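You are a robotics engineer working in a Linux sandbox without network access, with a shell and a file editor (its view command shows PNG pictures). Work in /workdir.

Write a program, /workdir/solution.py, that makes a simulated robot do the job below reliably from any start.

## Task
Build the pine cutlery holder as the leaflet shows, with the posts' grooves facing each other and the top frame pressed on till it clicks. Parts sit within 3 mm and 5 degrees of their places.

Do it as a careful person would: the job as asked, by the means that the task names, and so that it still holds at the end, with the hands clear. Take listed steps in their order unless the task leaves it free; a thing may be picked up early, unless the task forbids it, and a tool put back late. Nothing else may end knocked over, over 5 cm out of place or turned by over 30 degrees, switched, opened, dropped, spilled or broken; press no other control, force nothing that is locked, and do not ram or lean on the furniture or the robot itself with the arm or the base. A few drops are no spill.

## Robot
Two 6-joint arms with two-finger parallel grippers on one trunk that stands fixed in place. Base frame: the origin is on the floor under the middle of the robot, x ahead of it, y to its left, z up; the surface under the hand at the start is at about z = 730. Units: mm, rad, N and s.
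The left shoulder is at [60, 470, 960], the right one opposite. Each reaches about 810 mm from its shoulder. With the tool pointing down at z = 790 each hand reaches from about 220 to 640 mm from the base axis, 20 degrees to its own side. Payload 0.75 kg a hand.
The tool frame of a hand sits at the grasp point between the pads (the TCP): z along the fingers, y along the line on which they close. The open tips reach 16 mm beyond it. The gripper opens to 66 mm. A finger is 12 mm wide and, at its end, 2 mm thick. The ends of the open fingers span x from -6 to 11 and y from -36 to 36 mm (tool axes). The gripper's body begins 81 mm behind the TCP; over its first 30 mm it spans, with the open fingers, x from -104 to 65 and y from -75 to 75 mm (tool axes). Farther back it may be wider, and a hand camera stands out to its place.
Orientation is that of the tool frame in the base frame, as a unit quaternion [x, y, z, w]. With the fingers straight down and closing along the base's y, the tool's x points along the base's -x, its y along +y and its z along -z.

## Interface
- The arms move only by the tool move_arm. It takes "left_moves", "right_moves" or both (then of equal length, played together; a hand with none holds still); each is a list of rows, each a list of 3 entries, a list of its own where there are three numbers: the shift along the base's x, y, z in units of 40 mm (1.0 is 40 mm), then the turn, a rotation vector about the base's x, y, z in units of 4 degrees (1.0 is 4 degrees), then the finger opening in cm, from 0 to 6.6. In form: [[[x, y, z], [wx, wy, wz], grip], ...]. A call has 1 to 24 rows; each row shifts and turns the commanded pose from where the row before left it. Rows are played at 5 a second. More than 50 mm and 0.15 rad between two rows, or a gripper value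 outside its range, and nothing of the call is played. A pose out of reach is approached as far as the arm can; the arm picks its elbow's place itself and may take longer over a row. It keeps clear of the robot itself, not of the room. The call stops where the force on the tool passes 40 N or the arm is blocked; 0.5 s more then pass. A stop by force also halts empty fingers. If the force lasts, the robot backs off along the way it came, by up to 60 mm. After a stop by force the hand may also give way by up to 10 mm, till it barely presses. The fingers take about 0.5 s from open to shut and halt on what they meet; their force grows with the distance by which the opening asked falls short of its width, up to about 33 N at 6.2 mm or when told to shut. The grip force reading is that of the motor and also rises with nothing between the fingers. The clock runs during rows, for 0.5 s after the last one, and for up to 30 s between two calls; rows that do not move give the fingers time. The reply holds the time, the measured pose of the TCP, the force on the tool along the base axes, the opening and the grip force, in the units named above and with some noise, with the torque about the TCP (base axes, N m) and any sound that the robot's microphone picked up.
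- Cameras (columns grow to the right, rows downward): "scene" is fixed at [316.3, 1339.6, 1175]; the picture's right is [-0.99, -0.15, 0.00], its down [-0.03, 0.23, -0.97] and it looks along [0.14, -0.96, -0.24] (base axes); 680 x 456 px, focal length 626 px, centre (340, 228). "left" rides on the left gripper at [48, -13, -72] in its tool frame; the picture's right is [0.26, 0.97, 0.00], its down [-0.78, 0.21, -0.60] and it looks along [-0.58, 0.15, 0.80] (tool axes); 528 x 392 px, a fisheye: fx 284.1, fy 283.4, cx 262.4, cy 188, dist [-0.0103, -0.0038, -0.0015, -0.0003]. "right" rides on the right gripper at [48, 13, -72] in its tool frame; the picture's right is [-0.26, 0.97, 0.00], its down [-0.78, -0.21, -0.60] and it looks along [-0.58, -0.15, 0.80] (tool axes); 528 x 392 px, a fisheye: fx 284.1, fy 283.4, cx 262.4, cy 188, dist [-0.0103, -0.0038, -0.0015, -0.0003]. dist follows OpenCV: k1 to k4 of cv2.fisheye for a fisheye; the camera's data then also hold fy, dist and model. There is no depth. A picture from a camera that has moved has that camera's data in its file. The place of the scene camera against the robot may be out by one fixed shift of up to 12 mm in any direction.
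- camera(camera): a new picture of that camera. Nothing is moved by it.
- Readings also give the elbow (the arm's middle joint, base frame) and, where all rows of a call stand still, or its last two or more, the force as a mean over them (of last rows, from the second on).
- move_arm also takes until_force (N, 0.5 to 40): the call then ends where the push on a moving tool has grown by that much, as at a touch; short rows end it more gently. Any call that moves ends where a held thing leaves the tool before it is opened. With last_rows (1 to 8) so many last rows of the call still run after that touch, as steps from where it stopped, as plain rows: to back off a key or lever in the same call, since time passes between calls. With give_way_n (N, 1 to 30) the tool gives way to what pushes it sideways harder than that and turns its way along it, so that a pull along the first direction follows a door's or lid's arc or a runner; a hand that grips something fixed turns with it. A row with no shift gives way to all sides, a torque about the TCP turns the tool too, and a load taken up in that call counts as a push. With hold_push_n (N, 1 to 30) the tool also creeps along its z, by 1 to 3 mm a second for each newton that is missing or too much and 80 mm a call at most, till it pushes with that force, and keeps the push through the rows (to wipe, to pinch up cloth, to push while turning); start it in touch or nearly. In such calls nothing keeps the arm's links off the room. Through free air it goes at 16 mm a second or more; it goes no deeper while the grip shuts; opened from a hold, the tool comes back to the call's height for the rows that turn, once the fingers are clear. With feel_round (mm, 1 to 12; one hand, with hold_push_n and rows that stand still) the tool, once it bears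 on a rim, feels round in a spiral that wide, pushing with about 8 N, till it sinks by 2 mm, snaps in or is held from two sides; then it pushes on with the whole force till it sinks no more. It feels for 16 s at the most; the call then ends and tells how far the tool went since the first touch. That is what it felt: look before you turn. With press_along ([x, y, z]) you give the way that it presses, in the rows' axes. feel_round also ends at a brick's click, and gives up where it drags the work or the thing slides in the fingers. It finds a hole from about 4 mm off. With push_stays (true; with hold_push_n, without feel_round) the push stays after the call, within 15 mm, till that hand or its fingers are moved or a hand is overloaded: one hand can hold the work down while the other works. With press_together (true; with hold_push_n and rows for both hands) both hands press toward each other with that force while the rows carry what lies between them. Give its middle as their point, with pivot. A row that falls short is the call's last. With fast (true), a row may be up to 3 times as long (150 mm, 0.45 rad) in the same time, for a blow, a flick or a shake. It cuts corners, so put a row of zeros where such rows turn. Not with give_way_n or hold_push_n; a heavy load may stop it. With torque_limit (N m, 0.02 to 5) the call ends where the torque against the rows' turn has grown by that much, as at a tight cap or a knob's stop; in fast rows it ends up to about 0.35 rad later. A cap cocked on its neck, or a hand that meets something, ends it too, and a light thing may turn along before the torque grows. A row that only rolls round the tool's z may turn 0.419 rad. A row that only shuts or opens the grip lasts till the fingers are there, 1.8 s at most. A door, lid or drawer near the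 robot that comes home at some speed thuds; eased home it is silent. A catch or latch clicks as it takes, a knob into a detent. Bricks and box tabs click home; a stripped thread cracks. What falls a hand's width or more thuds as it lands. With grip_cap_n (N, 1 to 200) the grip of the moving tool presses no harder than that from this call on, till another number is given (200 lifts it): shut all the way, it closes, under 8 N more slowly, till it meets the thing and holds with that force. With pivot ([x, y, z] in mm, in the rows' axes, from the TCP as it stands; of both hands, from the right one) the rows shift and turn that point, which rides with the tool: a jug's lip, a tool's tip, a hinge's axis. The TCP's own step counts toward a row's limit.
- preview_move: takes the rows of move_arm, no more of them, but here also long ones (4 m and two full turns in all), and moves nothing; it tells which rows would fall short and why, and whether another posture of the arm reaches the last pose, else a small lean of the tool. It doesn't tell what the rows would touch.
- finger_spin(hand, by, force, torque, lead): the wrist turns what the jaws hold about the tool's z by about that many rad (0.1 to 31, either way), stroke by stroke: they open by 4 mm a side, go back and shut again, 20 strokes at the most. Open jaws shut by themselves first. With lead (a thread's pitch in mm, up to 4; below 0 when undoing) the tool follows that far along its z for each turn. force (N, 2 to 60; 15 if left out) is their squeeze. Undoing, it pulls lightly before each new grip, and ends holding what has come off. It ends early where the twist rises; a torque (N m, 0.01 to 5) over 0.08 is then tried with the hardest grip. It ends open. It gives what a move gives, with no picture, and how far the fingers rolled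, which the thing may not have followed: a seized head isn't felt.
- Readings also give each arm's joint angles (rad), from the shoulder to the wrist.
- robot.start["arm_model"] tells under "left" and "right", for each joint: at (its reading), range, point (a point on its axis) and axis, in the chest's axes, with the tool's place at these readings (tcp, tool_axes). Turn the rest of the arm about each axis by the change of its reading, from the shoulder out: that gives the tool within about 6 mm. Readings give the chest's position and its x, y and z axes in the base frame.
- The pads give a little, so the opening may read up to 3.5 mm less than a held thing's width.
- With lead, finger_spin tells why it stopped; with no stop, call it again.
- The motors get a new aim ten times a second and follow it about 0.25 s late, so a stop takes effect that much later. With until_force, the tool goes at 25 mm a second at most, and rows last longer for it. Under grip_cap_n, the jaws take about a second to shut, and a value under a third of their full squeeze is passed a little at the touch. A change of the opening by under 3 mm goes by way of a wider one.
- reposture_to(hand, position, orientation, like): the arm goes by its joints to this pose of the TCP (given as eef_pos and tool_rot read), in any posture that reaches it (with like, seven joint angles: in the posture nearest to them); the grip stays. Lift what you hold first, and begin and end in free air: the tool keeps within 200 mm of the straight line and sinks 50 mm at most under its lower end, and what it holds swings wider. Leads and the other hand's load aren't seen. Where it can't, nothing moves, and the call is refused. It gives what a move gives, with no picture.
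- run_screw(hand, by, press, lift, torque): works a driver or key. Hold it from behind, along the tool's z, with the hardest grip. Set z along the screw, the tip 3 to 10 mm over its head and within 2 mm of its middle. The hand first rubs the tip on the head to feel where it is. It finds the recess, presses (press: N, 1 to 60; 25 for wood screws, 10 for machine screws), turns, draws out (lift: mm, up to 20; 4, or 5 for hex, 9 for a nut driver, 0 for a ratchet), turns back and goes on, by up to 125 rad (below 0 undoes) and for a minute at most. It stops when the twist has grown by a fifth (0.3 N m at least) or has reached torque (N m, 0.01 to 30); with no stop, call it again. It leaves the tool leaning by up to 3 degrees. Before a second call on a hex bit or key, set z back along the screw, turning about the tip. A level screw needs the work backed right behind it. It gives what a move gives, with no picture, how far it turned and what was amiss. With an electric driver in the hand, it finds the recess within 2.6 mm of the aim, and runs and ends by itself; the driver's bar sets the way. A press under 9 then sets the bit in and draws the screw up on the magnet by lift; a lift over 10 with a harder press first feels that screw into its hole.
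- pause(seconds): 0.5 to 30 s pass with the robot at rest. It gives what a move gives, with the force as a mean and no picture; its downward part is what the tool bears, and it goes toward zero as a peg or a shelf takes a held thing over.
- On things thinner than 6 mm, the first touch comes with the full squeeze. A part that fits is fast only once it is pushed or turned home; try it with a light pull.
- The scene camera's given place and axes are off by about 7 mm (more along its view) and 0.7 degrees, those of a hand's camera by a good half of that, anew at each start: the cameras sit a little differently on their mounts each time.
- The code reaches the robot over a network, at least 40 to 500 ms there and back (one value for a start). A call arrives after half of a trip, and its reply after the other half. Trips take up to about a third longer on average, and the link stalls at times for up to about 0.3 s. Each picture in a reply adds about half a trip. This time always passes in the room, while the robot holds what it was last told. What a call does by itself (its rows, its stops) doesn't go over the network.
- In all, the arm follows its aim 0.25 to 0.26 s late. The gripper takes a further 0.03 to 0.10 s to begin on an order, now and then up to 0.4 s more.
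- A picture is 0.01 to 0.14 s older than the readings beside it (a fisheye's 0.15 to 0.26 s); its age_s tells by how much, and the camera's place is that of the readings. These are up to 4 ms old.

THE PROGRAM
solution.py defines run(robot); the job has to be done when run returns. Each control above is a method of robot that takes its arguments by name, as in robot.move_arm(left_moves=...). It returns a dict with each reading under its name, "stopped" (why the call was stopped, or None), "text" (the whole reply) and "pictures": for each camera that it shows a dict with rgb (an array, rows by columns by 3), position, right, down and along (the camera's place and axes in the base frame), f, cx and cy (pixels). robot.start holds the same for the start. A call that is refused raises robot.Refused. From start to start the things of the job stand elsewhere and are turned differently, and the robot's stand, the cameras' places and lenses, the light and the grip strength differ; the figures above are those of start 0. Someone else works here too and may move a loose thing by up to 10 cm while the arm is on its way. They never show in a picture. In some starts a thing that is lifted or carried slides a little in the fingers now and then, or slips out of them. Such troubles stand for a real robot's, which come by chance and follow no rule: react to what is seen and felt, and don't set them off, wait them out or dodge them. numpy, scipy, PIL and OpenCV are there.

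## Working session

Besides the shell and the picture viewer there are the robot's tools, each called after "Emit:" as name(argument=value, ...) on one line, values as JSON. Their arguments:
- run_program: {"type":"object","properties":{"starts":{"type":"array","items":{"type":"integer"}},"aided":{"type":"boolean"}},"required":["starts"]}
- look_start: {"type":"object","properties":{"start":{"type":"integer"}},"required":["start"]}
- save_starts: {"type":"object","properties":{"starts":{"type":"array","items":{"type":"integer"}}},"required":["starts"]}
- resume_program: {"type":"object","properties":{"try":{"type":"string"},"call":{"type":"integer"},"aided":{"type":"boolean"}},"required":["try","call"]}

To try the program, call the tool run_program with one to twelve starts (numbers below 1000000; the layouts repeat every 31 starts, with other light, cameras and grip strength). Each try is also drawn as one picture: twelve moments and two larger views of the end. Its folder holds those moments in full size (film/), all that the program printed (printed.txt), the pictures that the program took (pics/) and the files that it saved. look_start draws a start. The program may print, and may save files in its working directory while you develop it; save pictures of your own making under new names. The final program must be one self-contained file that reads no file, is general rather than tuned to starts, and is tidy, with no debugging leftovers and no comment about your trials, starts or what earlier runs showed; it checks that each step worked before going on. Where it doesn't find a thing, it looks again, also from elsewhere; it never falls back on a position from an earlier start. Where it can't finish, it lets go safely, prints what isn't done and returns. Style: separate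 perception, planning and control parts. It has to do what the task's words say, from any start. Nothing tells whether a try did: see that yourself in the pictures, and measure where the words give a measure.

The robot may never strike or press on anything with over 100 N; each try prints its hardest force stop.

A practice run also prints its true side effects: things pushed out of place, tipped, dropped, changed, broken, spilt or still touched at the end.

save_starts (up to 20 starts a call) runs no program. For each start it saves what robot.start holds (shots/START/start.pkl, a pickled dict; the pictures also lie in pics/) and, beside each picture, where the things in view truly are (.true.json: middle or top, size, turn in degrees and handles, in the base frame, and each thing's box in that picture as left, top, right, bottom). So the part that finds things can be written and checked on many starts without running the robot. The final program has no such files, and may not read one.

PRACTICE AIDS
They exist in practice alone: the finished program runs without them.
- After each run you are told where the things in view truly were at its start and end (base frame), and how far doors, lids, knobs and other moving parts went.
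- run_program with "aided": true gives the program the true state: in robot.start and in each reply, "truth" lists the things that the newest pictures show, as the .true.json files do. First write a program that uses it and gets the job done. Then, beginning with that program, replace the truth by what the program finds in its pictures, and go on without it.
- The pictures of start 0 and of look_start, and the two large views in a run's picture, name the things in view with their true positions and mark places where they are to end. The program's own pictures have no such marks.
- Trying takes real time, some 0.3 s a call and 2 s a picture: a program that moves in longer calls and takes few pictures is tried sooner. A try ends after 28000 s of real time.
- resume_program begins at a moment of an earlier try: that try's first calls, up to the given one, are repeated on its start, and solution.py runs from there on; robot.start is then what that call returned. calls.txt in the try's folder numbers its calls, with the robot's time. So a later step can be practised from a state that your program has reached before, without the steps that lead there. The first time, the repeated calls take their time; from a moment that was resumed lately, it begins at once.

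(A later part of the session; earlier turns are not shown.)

```bash
cd /workdir && ls -la . dev dev/src runs && wc -l dev/src/*.py dev/*.py
```

```text
.:
total 76
drwxr-xr-x  8 agent agent  4096 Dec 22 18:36 .
drwxr-xr-x 22 root  root   4096 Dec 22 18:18 ..
drwxr-xr-x  4 agent agent  4096 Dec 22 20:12 dev
drwxr-xr-x  2 agent agent  4096 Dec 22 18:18 pics
drwxr-xr-x 25 agent agent  4096 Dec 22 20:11 runs
drwxr-xr-x 33 agent agent  4096 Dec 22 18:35 shots
-rw-r--r--  1 agent agent 44624 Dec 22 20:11 solution.py
drwxr-xr-x  3 agent agent  4096 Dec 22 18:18 start0
drwxr-xr-x  2 agent agent  4096 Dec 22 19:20 view

dev:
total 215532
drwxr-xr-x 4 agent agent      4096 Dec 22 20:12 .
drwxr-xr-x 8 agent agent      4096 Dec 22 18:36 ..
drwxr-xr-x 2 agent agent      4096 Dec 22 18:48 __pycache__
-rw-r--r-- 1 agent agent       807 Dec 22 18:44 an1.py
-rw-r--r-- 1 agent agent      3099 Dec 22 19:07 an2.py
-rw-r--r-- 1 agent agent       439 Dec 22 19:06 an3.py
-rw-r--r-- 1 agent agent       241 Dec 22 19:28 build.py
-rw-r--r-- 1 agent agent      2311 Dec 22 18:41 kin.py
-rw-r--r-- 1 agent agent      2447 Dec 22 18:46 kit0.py
-rw-r--r-- 1 agent agent       251 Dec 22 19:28 lib.py
-rw-r--r-- 1 agent agent       866 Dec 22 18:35 overview.py
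-rw-r--r-- 1 agent agent 110124195 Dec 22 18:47 ps1.pkl
-rw-r--r-- 1 agent agent 110383121 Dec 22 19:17 ps2.pkl
-rw-r--r-- 1 agent agent       890 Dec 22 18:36 sheet.py
-rw-r--r-- 1 agent agent       355 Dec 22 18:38 show.py
-rw-r--r-- 1 agent agent      1876 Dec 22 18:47 simple.py
drwxr-xr-x 2 agent agent      4096 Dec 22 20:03 src
-rw-r--r-- 1 agent agent     11551 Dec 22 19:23 startposes.pkl
-rw-r--r-- 1 agent agent       429 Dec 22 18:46 t1.py
-rw-r--r-- 1 agent agent      1022 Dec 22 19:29 t10.py
-rw-r--r-- 1 agent agent      1200 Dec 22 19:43 t11.py
-rw-r--r-- 1 agent agent      1309 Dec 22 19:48 t12.py
-rw-r--r-- 1 agent agent      2137 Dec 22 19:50 t13.py
-rw-r--r-- 1 agent agent       771 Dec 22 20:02 t14.py
-rw-r--r-- 1 agent agent      1183 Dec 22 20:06 t15.py
-rw-r--r-- 1 agent agent       487 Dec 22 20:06 t16.py
-rw-r--r-- 1 agent agent       718 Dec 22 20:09 t17.py
-rw-r--r-- 1 agent agent       556 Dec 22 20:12 t18.py
-rw-r--r-- 1 agent agent       916 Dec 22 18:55 t2.py
-rw-r--r-- 1 agent agent      2154 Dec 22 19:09 t3.py
-rw-r--r-- 1 agent agent       435 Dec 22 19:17 t4.py
-rw-r--r-- 1 agent agent       303 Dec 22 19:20 t5.py
-rw-r--r-- 1 agent agent       236 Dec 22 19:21 t6.py
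-rw-r--r-- 1 agent agent      1117 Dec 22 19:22 t7.py
-rw-r--r-- 1 agent agent      2385 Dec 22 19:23 t8.py
-rw-r--r-- 1 agent agent      2723 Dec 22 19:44 t9.py
-rw-r--r-- 1 agent agent      4522 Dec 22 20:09 tools.py
-rw-r--r-- 1 agent agent      8054 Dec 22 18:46 vis0.py
-rw-r--r-- 1 agent agent      2416 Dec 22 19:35 x1.py
-rw-r--r-- 1 agent agent      6232 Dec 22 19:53 x2.py
-rw-r--r-- 1 agent agent      1790 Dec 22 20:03 x3.py
-rw-r--r-- 1 agent agent       775 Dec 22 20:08 x4.py
-rw-r--r-- 1 agent agent      1127 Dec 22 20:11 x5.py
-rw-r--r-- 1 agent agent       837 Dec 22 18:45 zoom.py

dev/src:
total 60
drwxr-xr-x 2 agent agent  4096 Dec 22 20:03 .
drwxr-xr-x 4 agent agent  4096 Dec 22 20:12 ..
-rw-r--r-- 1 agent agent  5186 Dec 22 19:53 a_geometry.py
-rw-r--r-- 1 agent agent  8463 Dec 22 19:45 b_kit.py
-rw-r--r-- 1 agent agent 23137 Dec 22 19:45 c_perception.py
-rw-r--r-- 1 agent agent  6711 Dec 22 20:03 e_control.py

runs:
total 100
drwxr-xr-x 25 agent agent 4096 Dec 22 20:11 .
drwxr-xr-x  8 agent agent 4096 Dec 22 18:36 ..
drwxr-xr-x  3 agent agent 4096 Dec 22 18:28 002_start1
drwxr-xr-x  4 agent agent 4096 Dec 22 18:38 004_start0
drwxr-xr-x  4 agent agent 4096 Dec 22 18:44 005_start0
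drwxr-xr-x  4 agent agent 4096 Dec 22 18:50 006_start0
drwxr-xr-x  4 agent agent 4096 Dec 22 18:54 007_start0
drwxr-xr-x  4 agent agent 4096 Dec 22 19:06 008_start0
drwxr-xr-x  4 agent agent 4096 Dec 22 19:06 008_start24
drwxr-xr-x  4 agent agent 4096 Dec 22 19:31 009_start0
drwxr-xr-x  4 agent agent 4096 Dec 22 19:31 009_start16
drwxr-xr-x  4 agent agent 4096 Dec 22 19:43 010_start0
drwxr-xr-x  4 agent agent 4096 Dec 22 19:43 010_start16
drwxr-xr-x  4 agent agent 4096 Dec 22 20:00 011_start0
drwxr-xr-x  4 agent agent 4096 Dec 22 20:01 011_start12
drwxr-xr-x  4 agent agent 4096 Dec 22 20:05 012_start0
drwxr-xr-x  4 agent agent 4096 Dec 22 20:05 012_start1
drwxr-xr-x  4 agent agent 4096 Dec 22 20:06 012_start2
drwxr-xr-x  4 agent agent 4096 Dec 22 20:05 012_start3
drwxr-xr-x  4 agent agent 4096 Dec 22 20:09 013_start0
drwxr-xr-x  4 agent agent 4096 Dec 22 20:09 013_start1
drwxr-xr-x  4 agent agent 4096 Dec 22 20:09 013_start2
drwxr-xr-x  4 agent agent 4096 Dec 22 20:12 014_start0
drwxr-xr-x  4 agent agent 4096 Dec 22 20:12 014_start1
drwxr-xr-x  4 agent agent 4096 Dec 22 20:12 014_start2
   147 dev/src/a_geometry.py
   155 dev/src/b_kit.py
   408 dev/src/c_perception.py
   129 dev/src/e_control.py
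    20 dev/an1.py
    50 dev/an2.py
     8 dev/an3.py
     5 dev/build.py
    45 dev/kin.py
    39 dev/kit0.py
     4 dev/lib.py
    10 dev/overview.py
    14 dev/sheet.py
    11 dev/show.py
    33 dev/simple.py
     9 dev/t1.py
    17 dev/t10.py
    20 dev/t11.py
    19 dev/t12.py
    35 dev/t13.py
    13 dev/t14.py
    19 dev/t15.py
     7 dev/t16.py
    12 dev/t17.py
    11 dev/t18.py
    18 dev/t2.py
    30 dev/t3.py
    10 dev/t4.py
     7 dev/t5.py
     8 dev/t6.py
    21 dev/t7.py
    38 dev/t8.py
    44 dev/t9.py
    74 dev/tools.py
   143 dev/vis0.py
    38 dev/x1.py
    78 dev/x2.py
    26 dev/x3.py
    11 dev/x4.py
    16 dev/x5.py
    14 dev/zoom.py
  1816 total
```

```bash
cd /workdir && cat dev/src/a_geometry.py dev/src/b_kit.py
```

```text
"""Builds the pine cutlery holder: four posts, two wide panels, three narrow panels, the top frame.

Parts of this file: geometry, the kit's shapes, perception, planning, control, and the job itself.
Units are mm, rad and N; poses are 4 x 4 matrices in the robot's base frame unless said otherwise.
"""
import itertools

import cv2
import numpy as np
from scipy.spatial.transform import Rotation

# ======================================================================================
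# Geometry
# ======================================================================================

SIDES = ('left', 'right')
OTHER = {'left': 'right', 'right': 'left'}
SIGN = {'left': 1, 'right': -1}
X, Y, Z = np.eye(3)
DEG = np.pi / 180


def turn(vector):
    return Rotation.from_rotvec(vector).as_matrix()


def turn_vector(matrix):
    return Rotation.from_matrix(matrix).as_rotvec()


def about(axis, angle):
    """The rotation (or rotations) about the x, y or z axis."""
    result = np.tile(np.eye(3), np.shape(angle) + (1, 1))
    i, j = (axis + 1) % 3, (axis + 2) % 3
    result[..., i, i] = result[..., j, j] = np.cos(angle)
    result[..., j, i], result[..., i, j] = np.sin(angle), -np.sin(angle)
    return result


def about_y(angle):
    return about(1, angle)


def about_z(angle):
    return about(2, angle)


def pose(position=(0, 0, 0), rotation=np.eye(3)):
    result = np.eye(4)
    result[:3, :3], result[:3, 3] = rotation, position
    return result


def upright(x, y, z, yaw=0.0):
    return pose((x, y, z), about_z(yaw))


def nudge(step):
    """The pose (or poses) made of a shift and a rotation vector."""
    step = np.asarray(step, float)
    result = np.tile(np.eye(4), step.shape[:-1] + (1, 1))
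    result[..., :3, :3], result[..., :3, 3] = turn(step[..., 3:]), step[..., :3]
    return result


def invert(frame):
    return pose(-frame[:3, :3].T @ frame[:3, 3], frame[:3, :3].T)


def carry(frame, points):
    return points @ np.swapaxes(frame[..., :3, :3], -1, -2) + (frame[:, None, :3, 3] if frame.ndim == 3 else frame[:3, 3])


def raised(frame, height):
    return pose(Z * height) @ frame


def yaw_of(frame):
    return np.arctan2(frame[1, 0], frame[0, 0])


def tilt_of(frame):
    return np.arccos(np.clip(frame[2, 2], -1, 1))


def wrap(angle, period=2 * np.pi):
    return (angle + period / 2) % period - period / 2


def blend(first, second, share):
    """The pose that lies that share of the straight way from the first to the second."""
    rotation = turn(share * turn_vector(second[:3, :3] @ first[:3, :3].T)) @ first[:3, :3]
    return pose(first[:3, 3] + share * (second[:3, 3] - first[:3, 3]), rotation)


def twists_of(frame):
    """How shifts along and turns about a frame's axes move the space: columns of (velocity at 0, spin)."""
    axes = frame[:3, :3]
    return np.block([[axes, np.cross(frame[:3, 3], axes.T).T], [np.zeros((3, 3)), axes]])


def hand_pose(position, heading=0.0, lean=0.0):
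    """Fingers down, closing across the heading, their tips leaning forward along it."""
    return pose(position, about_z(heading) @ about_y(np.pi - lean))


SHOULDER = {side: np.array([60.0, 470.0 * SIGN[side], 960.0]) for side in SIDES}
UPPER_ARM, FOREARM, HAND = np.array([60.0, 0.0, 300.0]), 300.0, 200.0


def arm_chain(side, joints):
    """The tool's pose, and each joint's axis and a point on it."""
    s = -SIGN[side]
    upper = about_z(s * joints[0]) @ about_y(joints[1])
    elbow = SHOULDER[side] + upper @ UPPER_ARM
    fore = upper @ about_y(joints[2])
    wrist = elbow + FOREARM * fore[:, 2]
    hand = fore @ about_z(s * joints[3]) @ about_y(joints[4])
    axes = np.array([s * Z, upper[:, 1], upper[:, 1], s * fore[:, 2], hand[:, 1], s * hand[:, 2]])
    points = np.array([SHOULDER[side], SHOULDER[side], elbow, wrist, wrist, wrist])
    return pose(wrist + HAND * hand[:, 2], hand @ about_z(s * joints[5])), axes, points


def tool_at(side, joints):
    return arm_chain(side, joints)[0]


def joints_for(side, tool):
    """The joint angles, elbow up, that put the tool there (or many tools); a stretched arm if it is too far."""
    s = -SIGN[side]
    x, y, z = np.moveaxis(tool[..., :3, 3] - HAND * tool[..., :3, 2] - SHOULDER[side], -1, 0)
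    upper, crook = np.linalg.norm(UPPER_ARM), np.arctan2(UPPER_ARM[0], UPPER_ARM[2])
    bend = np.arccos(np.clip((x * x + y * y + z * z - upper ** 2 - FOREARM ** 2) / (2 * upper * FOREARM), -1, 1))
    waist = np.arctan2(y, x)
    shoulder = np.arctan2(np.hypot(x, y), z) - np.arctan2(FOREARM * np.sin(bend), upper + FOREARM * np.cos(bend)) - crook
    rest = about_y(-shoulder - bend - crook) @ about_z(-waist) @ tool[..., :3, :3]
    return np.stack([s * waist, shoulder, bend + crook, s * np.arctan2(rest[..., 1, 2], rest[..., 0, 2]),
                     np.arccos(np.clip(rest[..., 2, 2], -1, 1)), s * np.arctan2(rest[..., 2, 1], -rest[..., 2, 0])], -1)


def camera_mount(side):
    """The hand camera's nominal pose in the tool frame (x right, y down, z along its view)."""
    s = SIGN[side]
    axes = np.array([[.2567 * s, .9665, 0], [-.775, .2058 * s, -.5975], [-.5775, .1533 * s, .8018]]).T
    return pose((48.5, -12.7 * s, -73.0), turn(turn_vector(axes)))


# ======================================================================================
# The kit's and the gripper's shapes
# ======================================================================================

PINE, WALNUT, GREY, RACK = 1, 2, 3, 4
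TABLE_Z, BOARD_THICKNESS, BASE_THICKNESS = 730.0, 8.0, 20.0
HOLE_X, HOLE_Y = 62.0, 37.0
TENON, POST_TOP, DOWEL_TOP, PANEL_HEIGHT = 13.0, 101.0, 109.0, 87.5


class Shape:
    """A rigid thing made of boxes (x0, x1, y0, y1, z0, z1, material), as the cameras see it.

    Its edges are sampled as points with directions, grouped in short runs; its faces as spots with
    a material. Round holes add rings of edge; blanks are boxes that hide things but show no edges.
    """

    def __init__(self, boxes, step=2.0, rings=(), blanks=()):
        self.low, self.high = self.corners(boxes)
        self.materials = np.array([box[6] for box in boxes])
        lines = self.straight_edges(step) + [self.ring(*ring) for ring in rings]
        self.points = np.concatenate([points for points, _ in lines])
        self.directions = np.concatenate([directions for _, directions in lines])
        self.line = np.concatenate([np.full(len(points), k) for k, (points, _) in enumerate(lines)])
        bits = np.concatenate([np.arange(len(points)) // (4 if np.ptp(directions, axis=0).max() == 0 else 2)
                               for points, directions in lines])
        self.run = np.unique(self.line * 1000 + bits, return_inverse=True)[1]
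        self.spots, self.spot_materials = self.face_spots(4 * step)
        self.low, self.high = self.corners(list(boxes) + list(blanks))

    @staticmethod
    def corners(boxes):
        spans = np.array([box[:6] for box in boxes], float).reshape(-1, 3, 2)
        return spans.min(2), spans.max(2)

    def material_at(self, points):
        inside = ((points[:, None] > self.low) & (points[:, None] < self.high)).all(2)
        return (inside * self.materials).max(1)

    def straight_edges(self, step):
        """The pieces of the boxes' edges along which the surface folds or changes its material."""
        lines = []
        for a, along in enumerate(np.eye(3)):
            first, second = np.roll(along, 1), np.roll(along, 2)
            places = {(u, v) for low, high in zip(self.low, self.high)
                      for u in (low @ first, high @ first) for v in (low @ second, high @ second)}
            stations = np.arange(self.low[:, a].min() + .513 * step, self.high[:, a].max() - .3 * step, step)
            for u, v in sorted(places):
                points = u * first + v * second + stations[:, None] * along
                around = np.array([self.material_at(points + .05 * (i * first + j * second))
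                                   for i in (-1, 1) for j in (-1, 1)])
                solid = (around > 0).sum(0)
                shows = (solid % 2 == 1) | ((solid == 2) & (2 * around.max(0) != around.sum(0)))
                if shows.sum() > 1:
                    lines.append((points[shows], np.tile(along, (shows.sum(), 1))))
        return lines

    @staticmethod
    def ring(centre, radius):
        angles = np.arange(20) * np.pi / 10
        outward = np.c_[np.cos(angles), np.sin(angles), 0 * angles]
        return np.array(centre) + radius * outward, np.cross(Z, outward)

    def face_spots(self, step):
        spots, materials = [], []
        for low, high, material in zip(self.low, self.high, self.materials):
            counts = np.maximum(1, np.round((high - low) / step)).astype(int)
            grids = [low[a] + (np.arange(counts[a]) + .5) / counts[a] * (high[a] - low[a]) for a in range(3)]
            for a, face in [(a, face) for a in range(3) for face in (low[a] - .02, high[a] + .02)]:
                points = np.array(list(itertools.product(*[[face] if b == a else grids[b] for b in range(3)])))
                points = points[(self.material_at(points) == 0) & (points[:, 2] > 0)]
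                spots.append(points)
                materials.append(np.full(len(points), material))
        return np.concatenate(spots), np.concatenate(materials)

    def hides(self, eye, points):
        """Which points (in this shape's frame) it hides from the eye."""
        rays = points - eye
        rays[np.abs(rays) < 1e-9] = 1e-9
        first, second = (self.low + .08 - eye) / rays[:, None], (self.high - .08 - eye) / rays[:, None]
        enter, leave = np.minimum(first, second).max(2), np.maximum(first, second).min(2)
        return ((enter < leave) & (enter < 1) & (leave > 0)).any(1)

    def distance(self, points):
        """How far the points (in this shape's frame) are from it."""
        gaps = np.maximum(0, np.maximum(self.low - points[:, None], points[:, None] - self.high))
        return np.sqrt((gaps ** 2).sum(2).min(1))


def holed_base(half=5.7):
    x0, x1, y0, y1 = HOLE_X - half, HOLE_X + half, HOLE_Y - half, HOLE_Y + half
    slabs = [(-80, 80, -y0, y0), (-80, 80, y1, 55), (-80, 80, -55, -y1)]
    slabs += [(u, v, s * y0, s * y1) for s in (-1, 1) for u, v in ((-80, -x1), (-x0, x0), (x1, 80))]
    return [slab + (0, BASE_THICKNESS, PINE) for slab in slabs] + [(-80, 80, -55, 55, 0, 6, PINE)]


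BASE = Shape(holed_base())
# A post's grooves open to its own +x and +y.
POST = Shape([box + (TENON, POST_TOP, WALNUT) for box in
              ((-9, 3.9, -9, 3.9), (3.9, 9, -9, -3.5), (-9, -3.5, 3.9, 9), (3.5, 9, 3.5, 9))]
             + [(-5, 5, -5, 5, 0, TENON, PINE)], step=1.5, blanks=[(-4, 4, -4, 4, POST_TOP, DOWEL_TOP)])
# A wide panel's ribs stand out to its own +y.
WIDE_PANEL = Shape([(-57.5, 57.5, -3, 3, 0, PANEL_HEIGHT, PINE)]
                   + [(s * 3.5, s * 8.3, 3, 8, 0, 77.5, WALNUT) for s in (-1, 1)])
NARROW_PANEL = Shape([(-32.5, 32.5, -3, 3, 0, PANEL_HEIGHT, PINE)])
FRAME = Shape([box + (0, 10, WALNUT) for s in (-1, 1) for box in ((-73, 73, s * 27, s * 47), (s * 53, s * 73, -27, 27))]
              + [(-6, 6, -27, 27, 0, 28, WALNUT)],
              rings=[((i * HOLE_X, j * HOLE_Y, 10), 4.0) for i in (-1, 1) for j in (-1, 1)])

# How the kit comes packed: each part's shape and its (x, y, yaw) on its board.
POST_RACK = [(POST, x, -85, yaw * DEG) for x, yaw in ((-100, 90), (-34, 0), (32, -90), (98, 90))] \
    + [(WIDE_PANEL, 0, y, np.pi) for y in (0, 85)]
PANEL_RACK = [(NARROW_PANEL, -75, y, 0) for y in (-85, 0, 85)]


def board_with(rack):
    holders = []
    for shape, x, y, _ in rack:
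        half_x, half_y, top = {POST: (13, 13, 21), WIDE_PANEL: (50, 10, 26), NARROW_PANEL: (39, 10, 26)}[shape]
        holders.append((x - half_x, x + half_x, y - half_y, y + half_y, BOARD_THICKNESS, top))
    shape = Shape([(-145, 145, -135, 135, 0, BOARD_THICKNESS, GREY)], step=4.0, blanks=holders)
    free = shape.distance(shape.spots + 4 * Z) > 3
    shape.spots, shape.spot_materials = shape.spots[free], shape.spot_materials[free]
    return shape


POST_BOARD, PANEL_BOARD = board_with(POST_RACK), board_with(PANEL_RACK)

# A finger in the tool frame, with y counted outward from its pad: convex pieces, and the straight
# edges that its own hand's camera sees against the background.
FINGER_PIECES = [
    np.array([(-1.5, 0, 16), (8, 0, 16), (8.5, 2, 16), (-1.5, 2, 16), (-26, 7, -53), (-26, 30, -50), (17, 5.5, -38), (19.7, 26, -39)]),
    np.array([(x, y, z) for x, z in ((14, -35), (21, -38), (26.5, -46), (26.5, -60), (14, -60)) for y in (6, 30)]),
    np.array(list(itertools.product((-26, 24), (7, 30), (-53, -81))))]
FINGER_EDGES = [((-1.05, 0, 16.07), (-26.12, 6.97, -52.64)), ((7.81, 0, 16.2), (-1.75, -.1, 15.87)),
                ((8.54, 1.9, 16.72), (19.7, 26.23, -38.98))]
# The rest of the gripper: its body with the bracket, and the camera.
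HAND_PIECES = [np.array(list(itertools.product((-45, 45), (-75, 75), (-81, -111)))),
               np.array(list(itertools.product((-125, -45), (-35, 35), (-81, -135)))),
               np.array(list(itertools.product((-35, 35), (-35, 35), (-111, -230)))),
               np.array(list(itertools.product((35, 70), (-32, 32), (-66, -111))))]


def gripper_pieces(opening):
    fingers = [(piece + Y * opening / 2) * (1, s, 1) for piece in FINGER_PIECES for s in (-1, 1)]
    return fingers, HAND_PIECES


def between_corners(piece, count):
    """Points on the lines between all corners of a convex piece."""
    first, second = np.triu_indices(len(piece), 1)
    shares = np.linspace(0, 1, count)[:, None, None]
    return (piece[first] * shares + piece[second] * (1 - shares)).reshape(-1, 3)
```

```bash
cd /workdir && cat dev/src/c_perception.py
```

```text
# ======================================================================================
# Perception
# ======================================================================================


def read_joints(reply, side):
    return joints_for(side, pose(reply[side + '_eef_pos'], Rotation.from_quat(reply[side + '_tool_rot']).as_matrix()))


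class Picture:
    """One picture of a hand's camera, with the arms' readings at that moment."""

    def __init__(self, data, reply, side, white=None):
        self.side, self.rgb = side, data['rgb']
        self.focal, self.centre = np.array([data['f'], data['fy']]), np.array([data['cx'], data['cy']])
        self.distortion = data['dist']
        self.joints = {s: read_joints(reply, s) for s in SIDES}
        self.opening = {s: reply[s + '_grip_width'] for s in SIDES}
        self.smooth = cv2.GaussianBlur(self.rgb.astype(np.float32), (0, 0), .6)
        self.white = self.table_colour() if white is None else white
        self.clear = np.ones(self.rgb.shape[:2], bool)
        self.cues = {}

    def chroma(self):
        light = np.log(cv2.GaussianBlur(self.smooth, (0, 0), .8) + 4)
        return np.dstack([light[..., 0] - light[..., 1], light[..., 1] - light[..., 2]])

    def table_colour(self):
        """The chroma of the bright yellowish table top, against which the camera's colour cast is taken out."""
        chroma, green = self.chroma(), self.smooth[..., 1]
        yellowish = chroma[..., 1] > .18
        return np.median(chroma[yellowish & (green >= np.percentile(green[yellowish], 50))], axis=0) \
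            if yellowish.mean() > .05 else None

    def project(self, points):
        """Pixels of points in the camera's frame."""
        off_axis = np.hypot(points[..., 0], points[..., 1]) + 1e-9
        angle = np.arctan2(off_axis, points[..., 2])
        square, k = np.minimum(angle * angle, 2), self.distortion
        radius = angle * (1 + square * (k[0] + square * (k[1] + square * (k[2] + square * k[3]))))
        return points[..., :2] * (radius / off_axis)[..., None] * self.focal + self.centre

    def cells(self, pixels):
        height, width = self.clear.shape
        return np.clip(pixels[..., 1] + .5, 0, height - 1).astype(int), np.clip(pixels[..., 0] + .5, 0, width - 1).astype(int)

    def mask_out(self, pieces):
        """Marks what is not worth looking at: the picture's rim, and convex pieces (in the camera's frame)."""
        covered = np.zeros(self.clear.shape, np.uint8)
        for piece in pieces:
            points = between_corners(piece, 7)
            points = points[points[:, 2] > .2 * np.linalg.norm(points, axis=1)]
            if len(points) > 2:
                cv2.fillConvexPoly(covered, cv2.convexHull(self.project(points).round().astype(np.int32)), 1)
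        covered[[0, -1]] = covered[:, [0, -1]] = 1
        rows, columns = np.indices(covered.shape)
        covered[np.hypot(columns - self.centre[0], rows - self.centre[1]) > 290] = 1
        self.clear, self.cues = cv2.dilate(covered, np.ones((7, 7))) == 0, {}

    def cue_maps(self, blur):
        """Per pixel: how strongly and which way an edge runs (2 maps), and how like each material it is (-1 to 1)."""
        if 0 not in self.cues:
            light = np.log(self.smooth + 12)
            gx, gy = cv2.Sobel(light, -1, 1, 0) / 8, cv2.Sobel(light, -1, 0, 1) / 8
            energy = (gx * gx + gy * gy).sum(2) + .035 ** 2
            chroma = self.chroma() - (self.white if self.white is not None else (.07, .32))
            yellow = chroma[..., 1]
            red = chroma[..., 0] - .24 * yellow
            ramp = lambda value, width: np.clip(value / width, -1, 1)
            pine = np.minimum.reduce([ramp(red - .018, .015), ramp(.1 - red, .03), ramp(yellow + .08, .05)])
            grey = np.minimum(ramp(-.05 - red, .025), ramp(-.18 - yellow, .06))
            maps = [(gy * gy - gx * gx).sum(2) / energy, -2 * (gx * gy).sum(2) / energy,
                    pine, ramp(red - .1, .03), grey]
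            self.cues[0] = (np.dstack(maps) * self.clear[..., None]).astype(np.float32)
        if blur not in self.cues:
            self.cues[blur] = cv2.GaussianBlur(self.cues[0], (0, 0), blur, borderType=cv2.BORDER_CONSTANT)
            self.cues[blur][..., :2] *= np.sqrt(blur)
        return self.cues[blur]

    def likeness(self, marks, frames, blur):
        """How well the picture bears out the marks, for each of the frames that carry them into the camera's."""
        points, directions, spots, materials = marks
        maps, frames = self.cue_maps(blur), frames.astype(np.float32)
        pixels = self.project(carry(frames, points))
        run = self.project(carry(frames, points + directions)) - pixels
        u, v, edge = run[..., 0], run[..., 1], maps[self.cells(pixels)]
        along = (edge[..., 0] * (u * u - v * v) + edge[..., 1] * 2 * u * v) / (u * u + v * v + .05)
        return along.mean(1) + .5 * maps[self.cells(self.project(carry(frames, spots))) + (1 + materials,)].mean(1)

    def find_edges(self, points, directions, runs, reach, strong=12):
        """For each run of points (in the camera's frame), how far across it the picture's edge lies.

        Returns each run's first index, its middle, the pixels that it moves across itself for each mm
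        along the camera's axes, the edge's offset in pixels, and how plain that edge is (0 to 1).
        """
        pixels = self.project(points)
        along = self.project(points + .1 * directions) - pixels
        length = np.linalg.norm(along, axis=1)
        along /= length[:, None] + 1e-9
        across = along[:, ::-1] * (-1, 1)
        gains = np.stack([((self.project(points + .05 * axis) - pixels) * across).sum(1) / .05 for axis in np.eye(3)], 1)
        stations = np.arange(-reach - 1.5, reach + 1.6, .5)
        profile = 0
        for shift in (-.7, .7):
            grid = (pixels + shift * along)[:, None] + stations[:, None] * across[:, None]
            profile += cv2.remap(self.smooth, grid.astype(np.float32), None, cv2.INTER_CUBIC, borderMode=cv2.BORDER_REPLICATE) / 2
        first = np.flatnonzero(np.r_[True, np.diff(runs) != 0])
        count = np.diff(np.r_[first, len(runs)])
        mean = lambda values: (np.add.reduceat(values, first).T / count).T
        profile = np.maximum(mean(profile), 1)
        slope = np.linalg.norm(profile[:, 2:] - profile[:, :-2], axis=2)
        stations = stations[2:-2]
        peaks = (slope[:, 1:-1] >= slope[:, 2:]) & (slope[:, 1:-1] > slope[:, :-2])
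        merit = peaks * np.minimum(slope[:, 1:-1], strong) * np.exp(-.5 * (stations / (.6 * reach)) ** 2)
        best, rows = merit.argmax(1), np.arange(len(first))
        before, top, after = (slope[rows, best + k] for k in range(3))
        offset = stations[best] + .25 * (before - after) / np.minimum(before - 2 * top + after, -1e-6)
        # The lens blurs light, not pixel values, so an edge seems to lie a little way into its dark side.
        sides = [profile[rows, np.clip(best + 2 + k, 0, profile.shape[1] - 1)].sum(1) for k in (-3, 3)]
        offset += GLARE * (sides[1] - sides[0]) / (sides[1] + sides[0])
        plain = (merit.max(1) > 0) * np.clip((top - 2) / 6, 0, 1) * np.minimum(mean(length) * count * 4, 1)
        return first, mean(points), mean(gains), offset, plain


GLARE = 0.0


class Body:
    """Something with a pose: in the room (no parent), on another body, or on a hand (parent 'left' or 'right')."""

    def __init__(self, name, shape, slot):
        self.name, self.shape, self.slot = name, shape, slice(slot, slot + 6)
        self.parent, self.local, self.known = None, np.eye(4), False

    def root(self):
        return self.parent.root() if isinstance(self.parent, Body) else self


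def spread(shift, height, tilt, yaw):
    """Standard deviations of a pose in its own frame, from mm and degrees."""
    return np.array([shift, shift, height, tilt * DEG, tilt * DEG, yaw * DEG])


class Scene:
    """Where everything is, kept by a Kalman filter that is fed with the edges in the hands' pictures.

    Besides the bodies' poses it keeps what the arms' readings miss: an offset for each joint, which
    drifts as the arm moves, and the way each camera sits on its hand.
    """

    def __init__(self, joints):
        self.joints, self.joints_seen = dict(joints), dict(joints)
        self.offsets = {side: np.zeros(6) for side in SIDES}
        self.offset_slot = {side: slice(6 * k, 6 * k + 6) for k, side in enumerate(SIDES)}
        self.covariance = np.diag(np.tile([.01, .012, .015, .04, .04, .05], 2) ** 2)
        self.nodes, self.random = [], np.random.default_rng(0)
        self.cameras = {side: self.add(side + ' camera', None) for side in SIDES}
        for side, camera in self.cameras.items():
            self.put(camera, side, camera_mount(side), spread(2.5, 3.5, .35, .45))

    # ---- bookkeeping

    def add(self, name, shape):
        self.nodes.append(Body(name, shape, len(self.covariance)))
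        self.covariance = np.pad(self.covariance, (0, 6))
        self.loosen(self.nodes[-1], np.ones(6))
        return self.nodes[-1]

    def put(self, body, parent, local, deviations):
        body.parent, body.local, body.known = parent, local, True
        self.covariance[body.slot] = self.covariance[:, body.slot] = 0
        self.loosen(body, deviations)

    def loosen(self, body, deviations):
        self.covariance[body.slot, body.slot] += np.diag(np.square(deviations) + 1e-10)

    def hand_over(self, body, parent, deviations):
        self.put(body, parent, invert(self.pose(parent)) @ self.pose(body), deviations)

    def bodies(self):
        return [body for body in self.nodes if body.shape and body.known and body.root().known]

    def family(self, head):
        return [body for body in self.bodies() if body is head or body.parent is head]

    def save(self):
        return dict(self.offsets), [(node.parent, node.local, node.known) for node in self.nodes], self.covariance.copy()

    def restore(self, saved, step=None):
        """Goes back to saved poses, or to those moved by a step of the filter's state."""
        step = np.zeros(len(self.covariance)) if step is None else step
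        self.offsets = {side: saved[0][side] + step[self.offset_slot[side]] for side in SIDES}
        for node, (parent, local, known) in zip(self.nodes, saved[1]):
            node.parent, node.local, node.known = parent, local @ nudge(step[node.slot]), known
        self.covariance = saved[2].copy()

    def pose(self, node, joints=None):
        """The true pose of a body or of a hand's tool."""
        if node is None:
            return np.eye(4)
        if node in SIDES:
            return tool_at(node, (joints or self.joints)[node] + self.offsets[node])
        return self.pose(node.parent, joints) @ node.local

    def twists(self, node, joints):
        """How each entry of the filter's state moves a body or a tool."""
        if isinstance(node, Body):
            result = self.twists(node.parent, joints)
            result[:, node.slot] = twists_of(self.pose(node, joints))
            return result
        result = np.zeros((6, len(self.covariance)))
        if node:
            _, axes, points = arm_chain(node, joints[node] + self.offsets[node])
            result[:, self.offset_slot[node]] = np.c_[np.cross(points, axes), axes].T
        return result

    def sighting(self, picture, body):
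        """A body's pose in a picture's camera frame, and how the filter's state moves it there."""
        camera = self.cameras[picture.side]
        to_camera = invert(self.pose(camera, picture.joints))
        motion = twists_of(to_camera) @ (self.twists(body, picture.joints) - self.twists(camera, picture.joints))
        return to_camera @ self.pose(body, picture.joints), motion

    # ---- what a picture should show

    def take_in(self, picture):
        """Lets the joints' offsets drift by the way the arms have come, and masks the grippers."""
        for side in SIDES:
            travel = np.linalg.norm(picture.joints[side] - self.joints_seen[side])
            slot = self.offset_slot[side]
            self.covariance[slot, slot] += np.diag(np.square([.001, .002, .002, .003, .003, .003]) * (travel + .02))
        self.joints_seen = dict(picture.joints)
        self.mask(picture)

    def mask(self, picture):
        side, other = picture.side, OTHER[picture.side]
        own = [carry(invert(self.cameras[side].local), piece) for piece in gripper_pieces(picture.opening[side])[0]]
        to_camera = invert(self.pose(self.cameras[side], picture.joints)) @ self.pose(other, picture.joints)
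        picture.mask_out(own + [carry(to_camera, piece) for piece in sum(gripper_pieces(picture.opening[other]), [])])

    def in_sight(self, picture, body, points):
        """The indices of those points on a body that the picture should show."""
        eye = self.pose(self.cameras[picture.side], picture.joints)
        points = carry(self.pose(body, picture.joints), points)
        index = np.flatnonzero(picture.clear[picture.cells(picture.project(carry(invert(eye), points)))])
        for other in self.bodies():
            if len(index):
                to_other = invert(self.pose(other, picture.joints))
                index = index[~other.shape.hides(carry(to_other, eye[:3, 3]), carry(to_other, points[index]))]
        return index

    def marks(self, picture, bodies, frame, count=250, only_in_sight=True):
        """A sample of the bodies' edges and spots in the given frame, for Picture.likeness."""
        columns = [], [], [], []
        for body in bodies:
            shape, place = body.shape, invert(frame) @ self.pose(body, picture.joints)
            edges, spots = ((self.in_sight(picture, body, points) if only_in_sight else np.flatnonzero(points[:, 2] > 6.5))
                            for points in (shape.points, shape.spots))
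            values = (carry(place, shape.points[edges]), shape.directions[edges] @ place[:3, :3].T,
                      carry(place, shape.spots[spots]), shape.spot_materials[spots])
            for column, value in zip(columns, values):
                column.append(value)
        points, directions, spots, materials = (np.concatenate(column) for column in columns)
        if min(len(points), len(spots)) < 8:
            return None
        some, few = self.random.permutation(len(points))[:count], self.random.permutation(len(spots))[:count]
        return points[some].astype(np.float32), directions[some].astype(np.float32), spots[few].astype(np.float32), materials[few]

    # ---- fitting

    def rough_step(self, picture, bodies, step, covariance):
        """Where bodies that move as one may be too far off for the edge fit, searches the picture for them.

        The search keeps to what the covariance allows. Returns the step and covariance that result.
        """
        eye = self.pose(self.cameras[picture.side], picture.joints)
        marks = self.marks(picture, bodies, eye)
        if marks is None:
            return step, covariance
        middle = pose(marks[0].mean(0))
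        motion = twists_of(invert(middle)) @ self.sighting(picture, bodies[0])[1]
        doubt = motion @ covariance @ motion.T + 1e-10 * np.eye(6)
        mean, scatter = np.zeros(6), 2 * doubt
        for attempt in range(14):
            trials = self.random.multivariate_normal(mean, scatter, 500 if attempt < 3 else 200, method='cholesky')
            frames = middle @ nudge(trials) @ invert(middle)
            wander = np.linalg.norm(picture.project(carry(frames[:40], marks[0][:40])).std(0), axis=1).mean()
            if wander < (2.0 if attempt == 0 else .8):
                break
            merit = picture.likeness(marks, frames, 6 if wander > 12 else 3 if wander > 4 else 1.5)
            merit -= .004 * (trials @ np.linalg.inv(doubt) * trials).sum(1)
            best = trials[np.argsort(-merit)[:25]]
            mean, scatter = best.mean(0), .8 * np.cov(best.T) + .2 * scatter
        if attempt == 0:
            return step, covariance
        gain = covariance @ motion.T @ np.linalg.inv(doubt)
        return step + gain @ mean, covariance - .98 * gain @ doubt @ gain.T

    def edge_rows(self, picture, body, index, reach):
        """The filter's measurements for some of a body's edge points: Jacobian, offsets, plainness, precision."""
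        shape = body.shape
        frame, motion = self.sighting(picture, body)
        first, middles, gains, offsets, plain = picture.find_edges(
            carry(frame, shape.points[index]), shape.directions[index] @ frame[:3, :3].T, shape.run[index], reach)
        lines = shape.line[index][first]
        variance = (.2 ** 2 + .1 ** 2 * (gains ** 2).sum(1)) * (1 + .4 * np.bincount(lines)[lines])
        return np.c_[gains, np.cross(middles, gains)] @ motion, offsets, plain, 1 / variance

    def finger_rows(self, picture, reach):
        """The same for the edges of the camera's own open fingers, which tell how it sits on the hand."""
        shares = np.linspace(.15, .85, 16)[:, None]
        edges = [(np.array(edge) + Y * picture.opening[picture.side] / 2) * (1, s, 1) for edge in FINGER_EDGES for s in (-1, 1)]
        points = np.concatenate([a + shares * (b - a) for a, b in edges])
        directions = np.repeat([(b - a) / np.linalg.norm(b - a) for a, b in edges], len(shares), axis=0)
        camera = self.cameras[picture.side]
        frame = invert(camera.local)
        _, middles, gains, offsets, plain = picture.find_edges(
            carry(frame, points), directions @ frame[:3, :3].T, np.arange(len(points)) // 2, reach, strong=60)
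        jacobian = np.zeros((len(offsets), len(self.covariance)))
        jacobian[:, camera.slot] = -np.c_[gains, np.cross(middles, gains)]
        return jacobian, offsets, plain, np.full(len(offsets), 1 / .7 ** 2)

    def settle(self, measure, reaches, step=None):
        """The filter's update, repeated with a shrinking reach while the model closes in on the edges."""
        saved, prior = self.save(), np.linalg.inv(self.covariance)
        step = np.zeros(len(prior)) if step is None else step
        for reach in reaches:
            self.restore(saved, step)
            rows = measure(reach)
            if not rows:
                return
            jacobian, offsets, plain, precision = (np.concatenate(column) for column in zip(*rows))
            wanted = offsets + jacobian @ step
            for width in (.6, .35, .25, .25):
                weights = plain * precision / (1 + ((wanted - jacobian @ step) / (width * reach + .2)) ** 2) ** 2
                information = prior + jacobian.T @ (jacobian * weights[:, None])
                step = np.linalg.solve(information, jacobian.T @ (weights * wanted))
        self.restore(saved, step)
        covariance = np.linalg.inv(information)
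        self.covariance = (covariance + covariance.T) / 2

    def fit(self, pictures, bodies):
        """Brings the estimate in line with what the pictures show of these bodies."""
        saved, step, covariance = self.save(), np.zeros(len(self.covariance)), self.covariance
        roots = sorted({body.root() for body in bodies}, key=lambda root: (np.trace(covariance[root.slot, root.slot]), root.name))
        for root, picture in itertools.product(roots, pictures):
            step, covariance = self.rough_step(picture, [body for body in bodies if body.root() is root], step, covariance)
            self.restore(saved, step)
        shown = [(picture, body, self.in_sight(picture, body, body.shape.points)) for picture in pictures for body in bodies]
        self.restore(saved)
        self.settle(lambda reach: [self.edge_rows(*entry, reach) for entry in shown if len(entry[2]) > 3], (5, 3, 2, 2), step)

    def fit_mount(self, picture):
        self.settle(lambda reach: [self.finger_rows(picture, reach)], (20, 14, 8, 4, 2))
        self.mask(picture)

    def support(self, pictures, body):
        """How many runs of the body's edges are in sight, the share that is found, and how well its colour agrees."""
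        found, tints = [np.zeros(0)], [np.zeros(0)]
        for picture in pictures:
            shape, frame = body.shape, self.sighting(picture, body)[0]
            edges, spots = self.in_sight(picture, body, shape.points), self.in_sight(picture, body, shape.spots)
            if len(edges) > 3:
                _, offsets, plain, _ = self.edge_rows(picture, body, edges, 2)
                found.append((np.abs(offsets) < .9) & (plain > .2))
            cells = picture.cells(picture.project(carry(frame, shape.spots[spots])))
            tints.append(picture.cue_maps(0)[cells + (1 + shape.spot_materials[spots],)] > 0)
        found, tints = np.concatenate(found), np.concatenate(tints)
        return len(found), found.sum() / max(len(found), 1), tints.sum() / max(len(tints), 1)

    def candidates(self, pictures, body, centre, radius, yaws, grid, blur, count=3):
        """The likeliest upright poses of a body, with what stands on it, within a square about a centre."""
        self.put(body, None, pose(), np.ones(6))
        marks = self.marks(pictures[0], self.family(body), pose(), 120, only_in_sight=False)
        steps = np.arange(-radius, radius + 1, grid)
        shifts = np.array(list(itertools.product(steps, steps, [0]))) + centre
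        frames, merits = [], []
        for yaw in yaws:
            batch = np.tile(pose(rotation=about_z(yaw)), (len(shifts), 1, 1))
            batch[:, :3, 3] = shifts
            frames.append(batch)
            merits.append(sum(picture.likeness(marks, invert(self.pose(self.cameras[picture.side], picture.joints)) @ batch, blur)
                              for picture in pictures))
        frames, merits, best = np.concatenate(frames), np.concatenate(merits), []
        for _ in range(count):
            best.append(frames[merits.argmax()])
            alike = np.abs(frames[:, :2, 0] @ best[-1][:2, 0]) > np.cos(20 * DEG)
            merits[alike & (np.linalg.norm(frames[:, :2, 3] - best[-1][:2, 3], axis=1) < 3 * grid)] = -np.inf
        return best

    def locate(self, pictures, body, centre, radius, yaws, grid=8, blur=3):
        """Searches for a body that stands level near the centre. Tells whether the pictures bear it out."""
        saved, outcomes = self.save(), []
        for candidate in self.candidates(pictures, body, centre, radius, yaws, grid, blur):
            self.restore(saved)
            self.put(body, None, candidate, spread(.6 * grid, .3, .1, .5 * (yaws[1] - yaws[0]) / DEG))
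            self.fit(pictures, self.family(body))
            runs, edges, tint = np.array([self.support(pictures, member) for member in self.family(body)]).T
            edges, tint = runs @ edges / max(runs.sum(), 1), runs @ tint / max(runs.sum(), 1)
            outcomes.append((edges + tint if runs.sum() > 40 else 0, self.save()))
            self.last = (runs.sum(), edges, tint)
            if outcomes[-1][0] > 1.55:
                break
        merit, outcome = max(outcomes, key=lambda outcome: outcome[0])
        self.restore(outcome if merit > 1.3 else saved)
        return merit > 1.3
```

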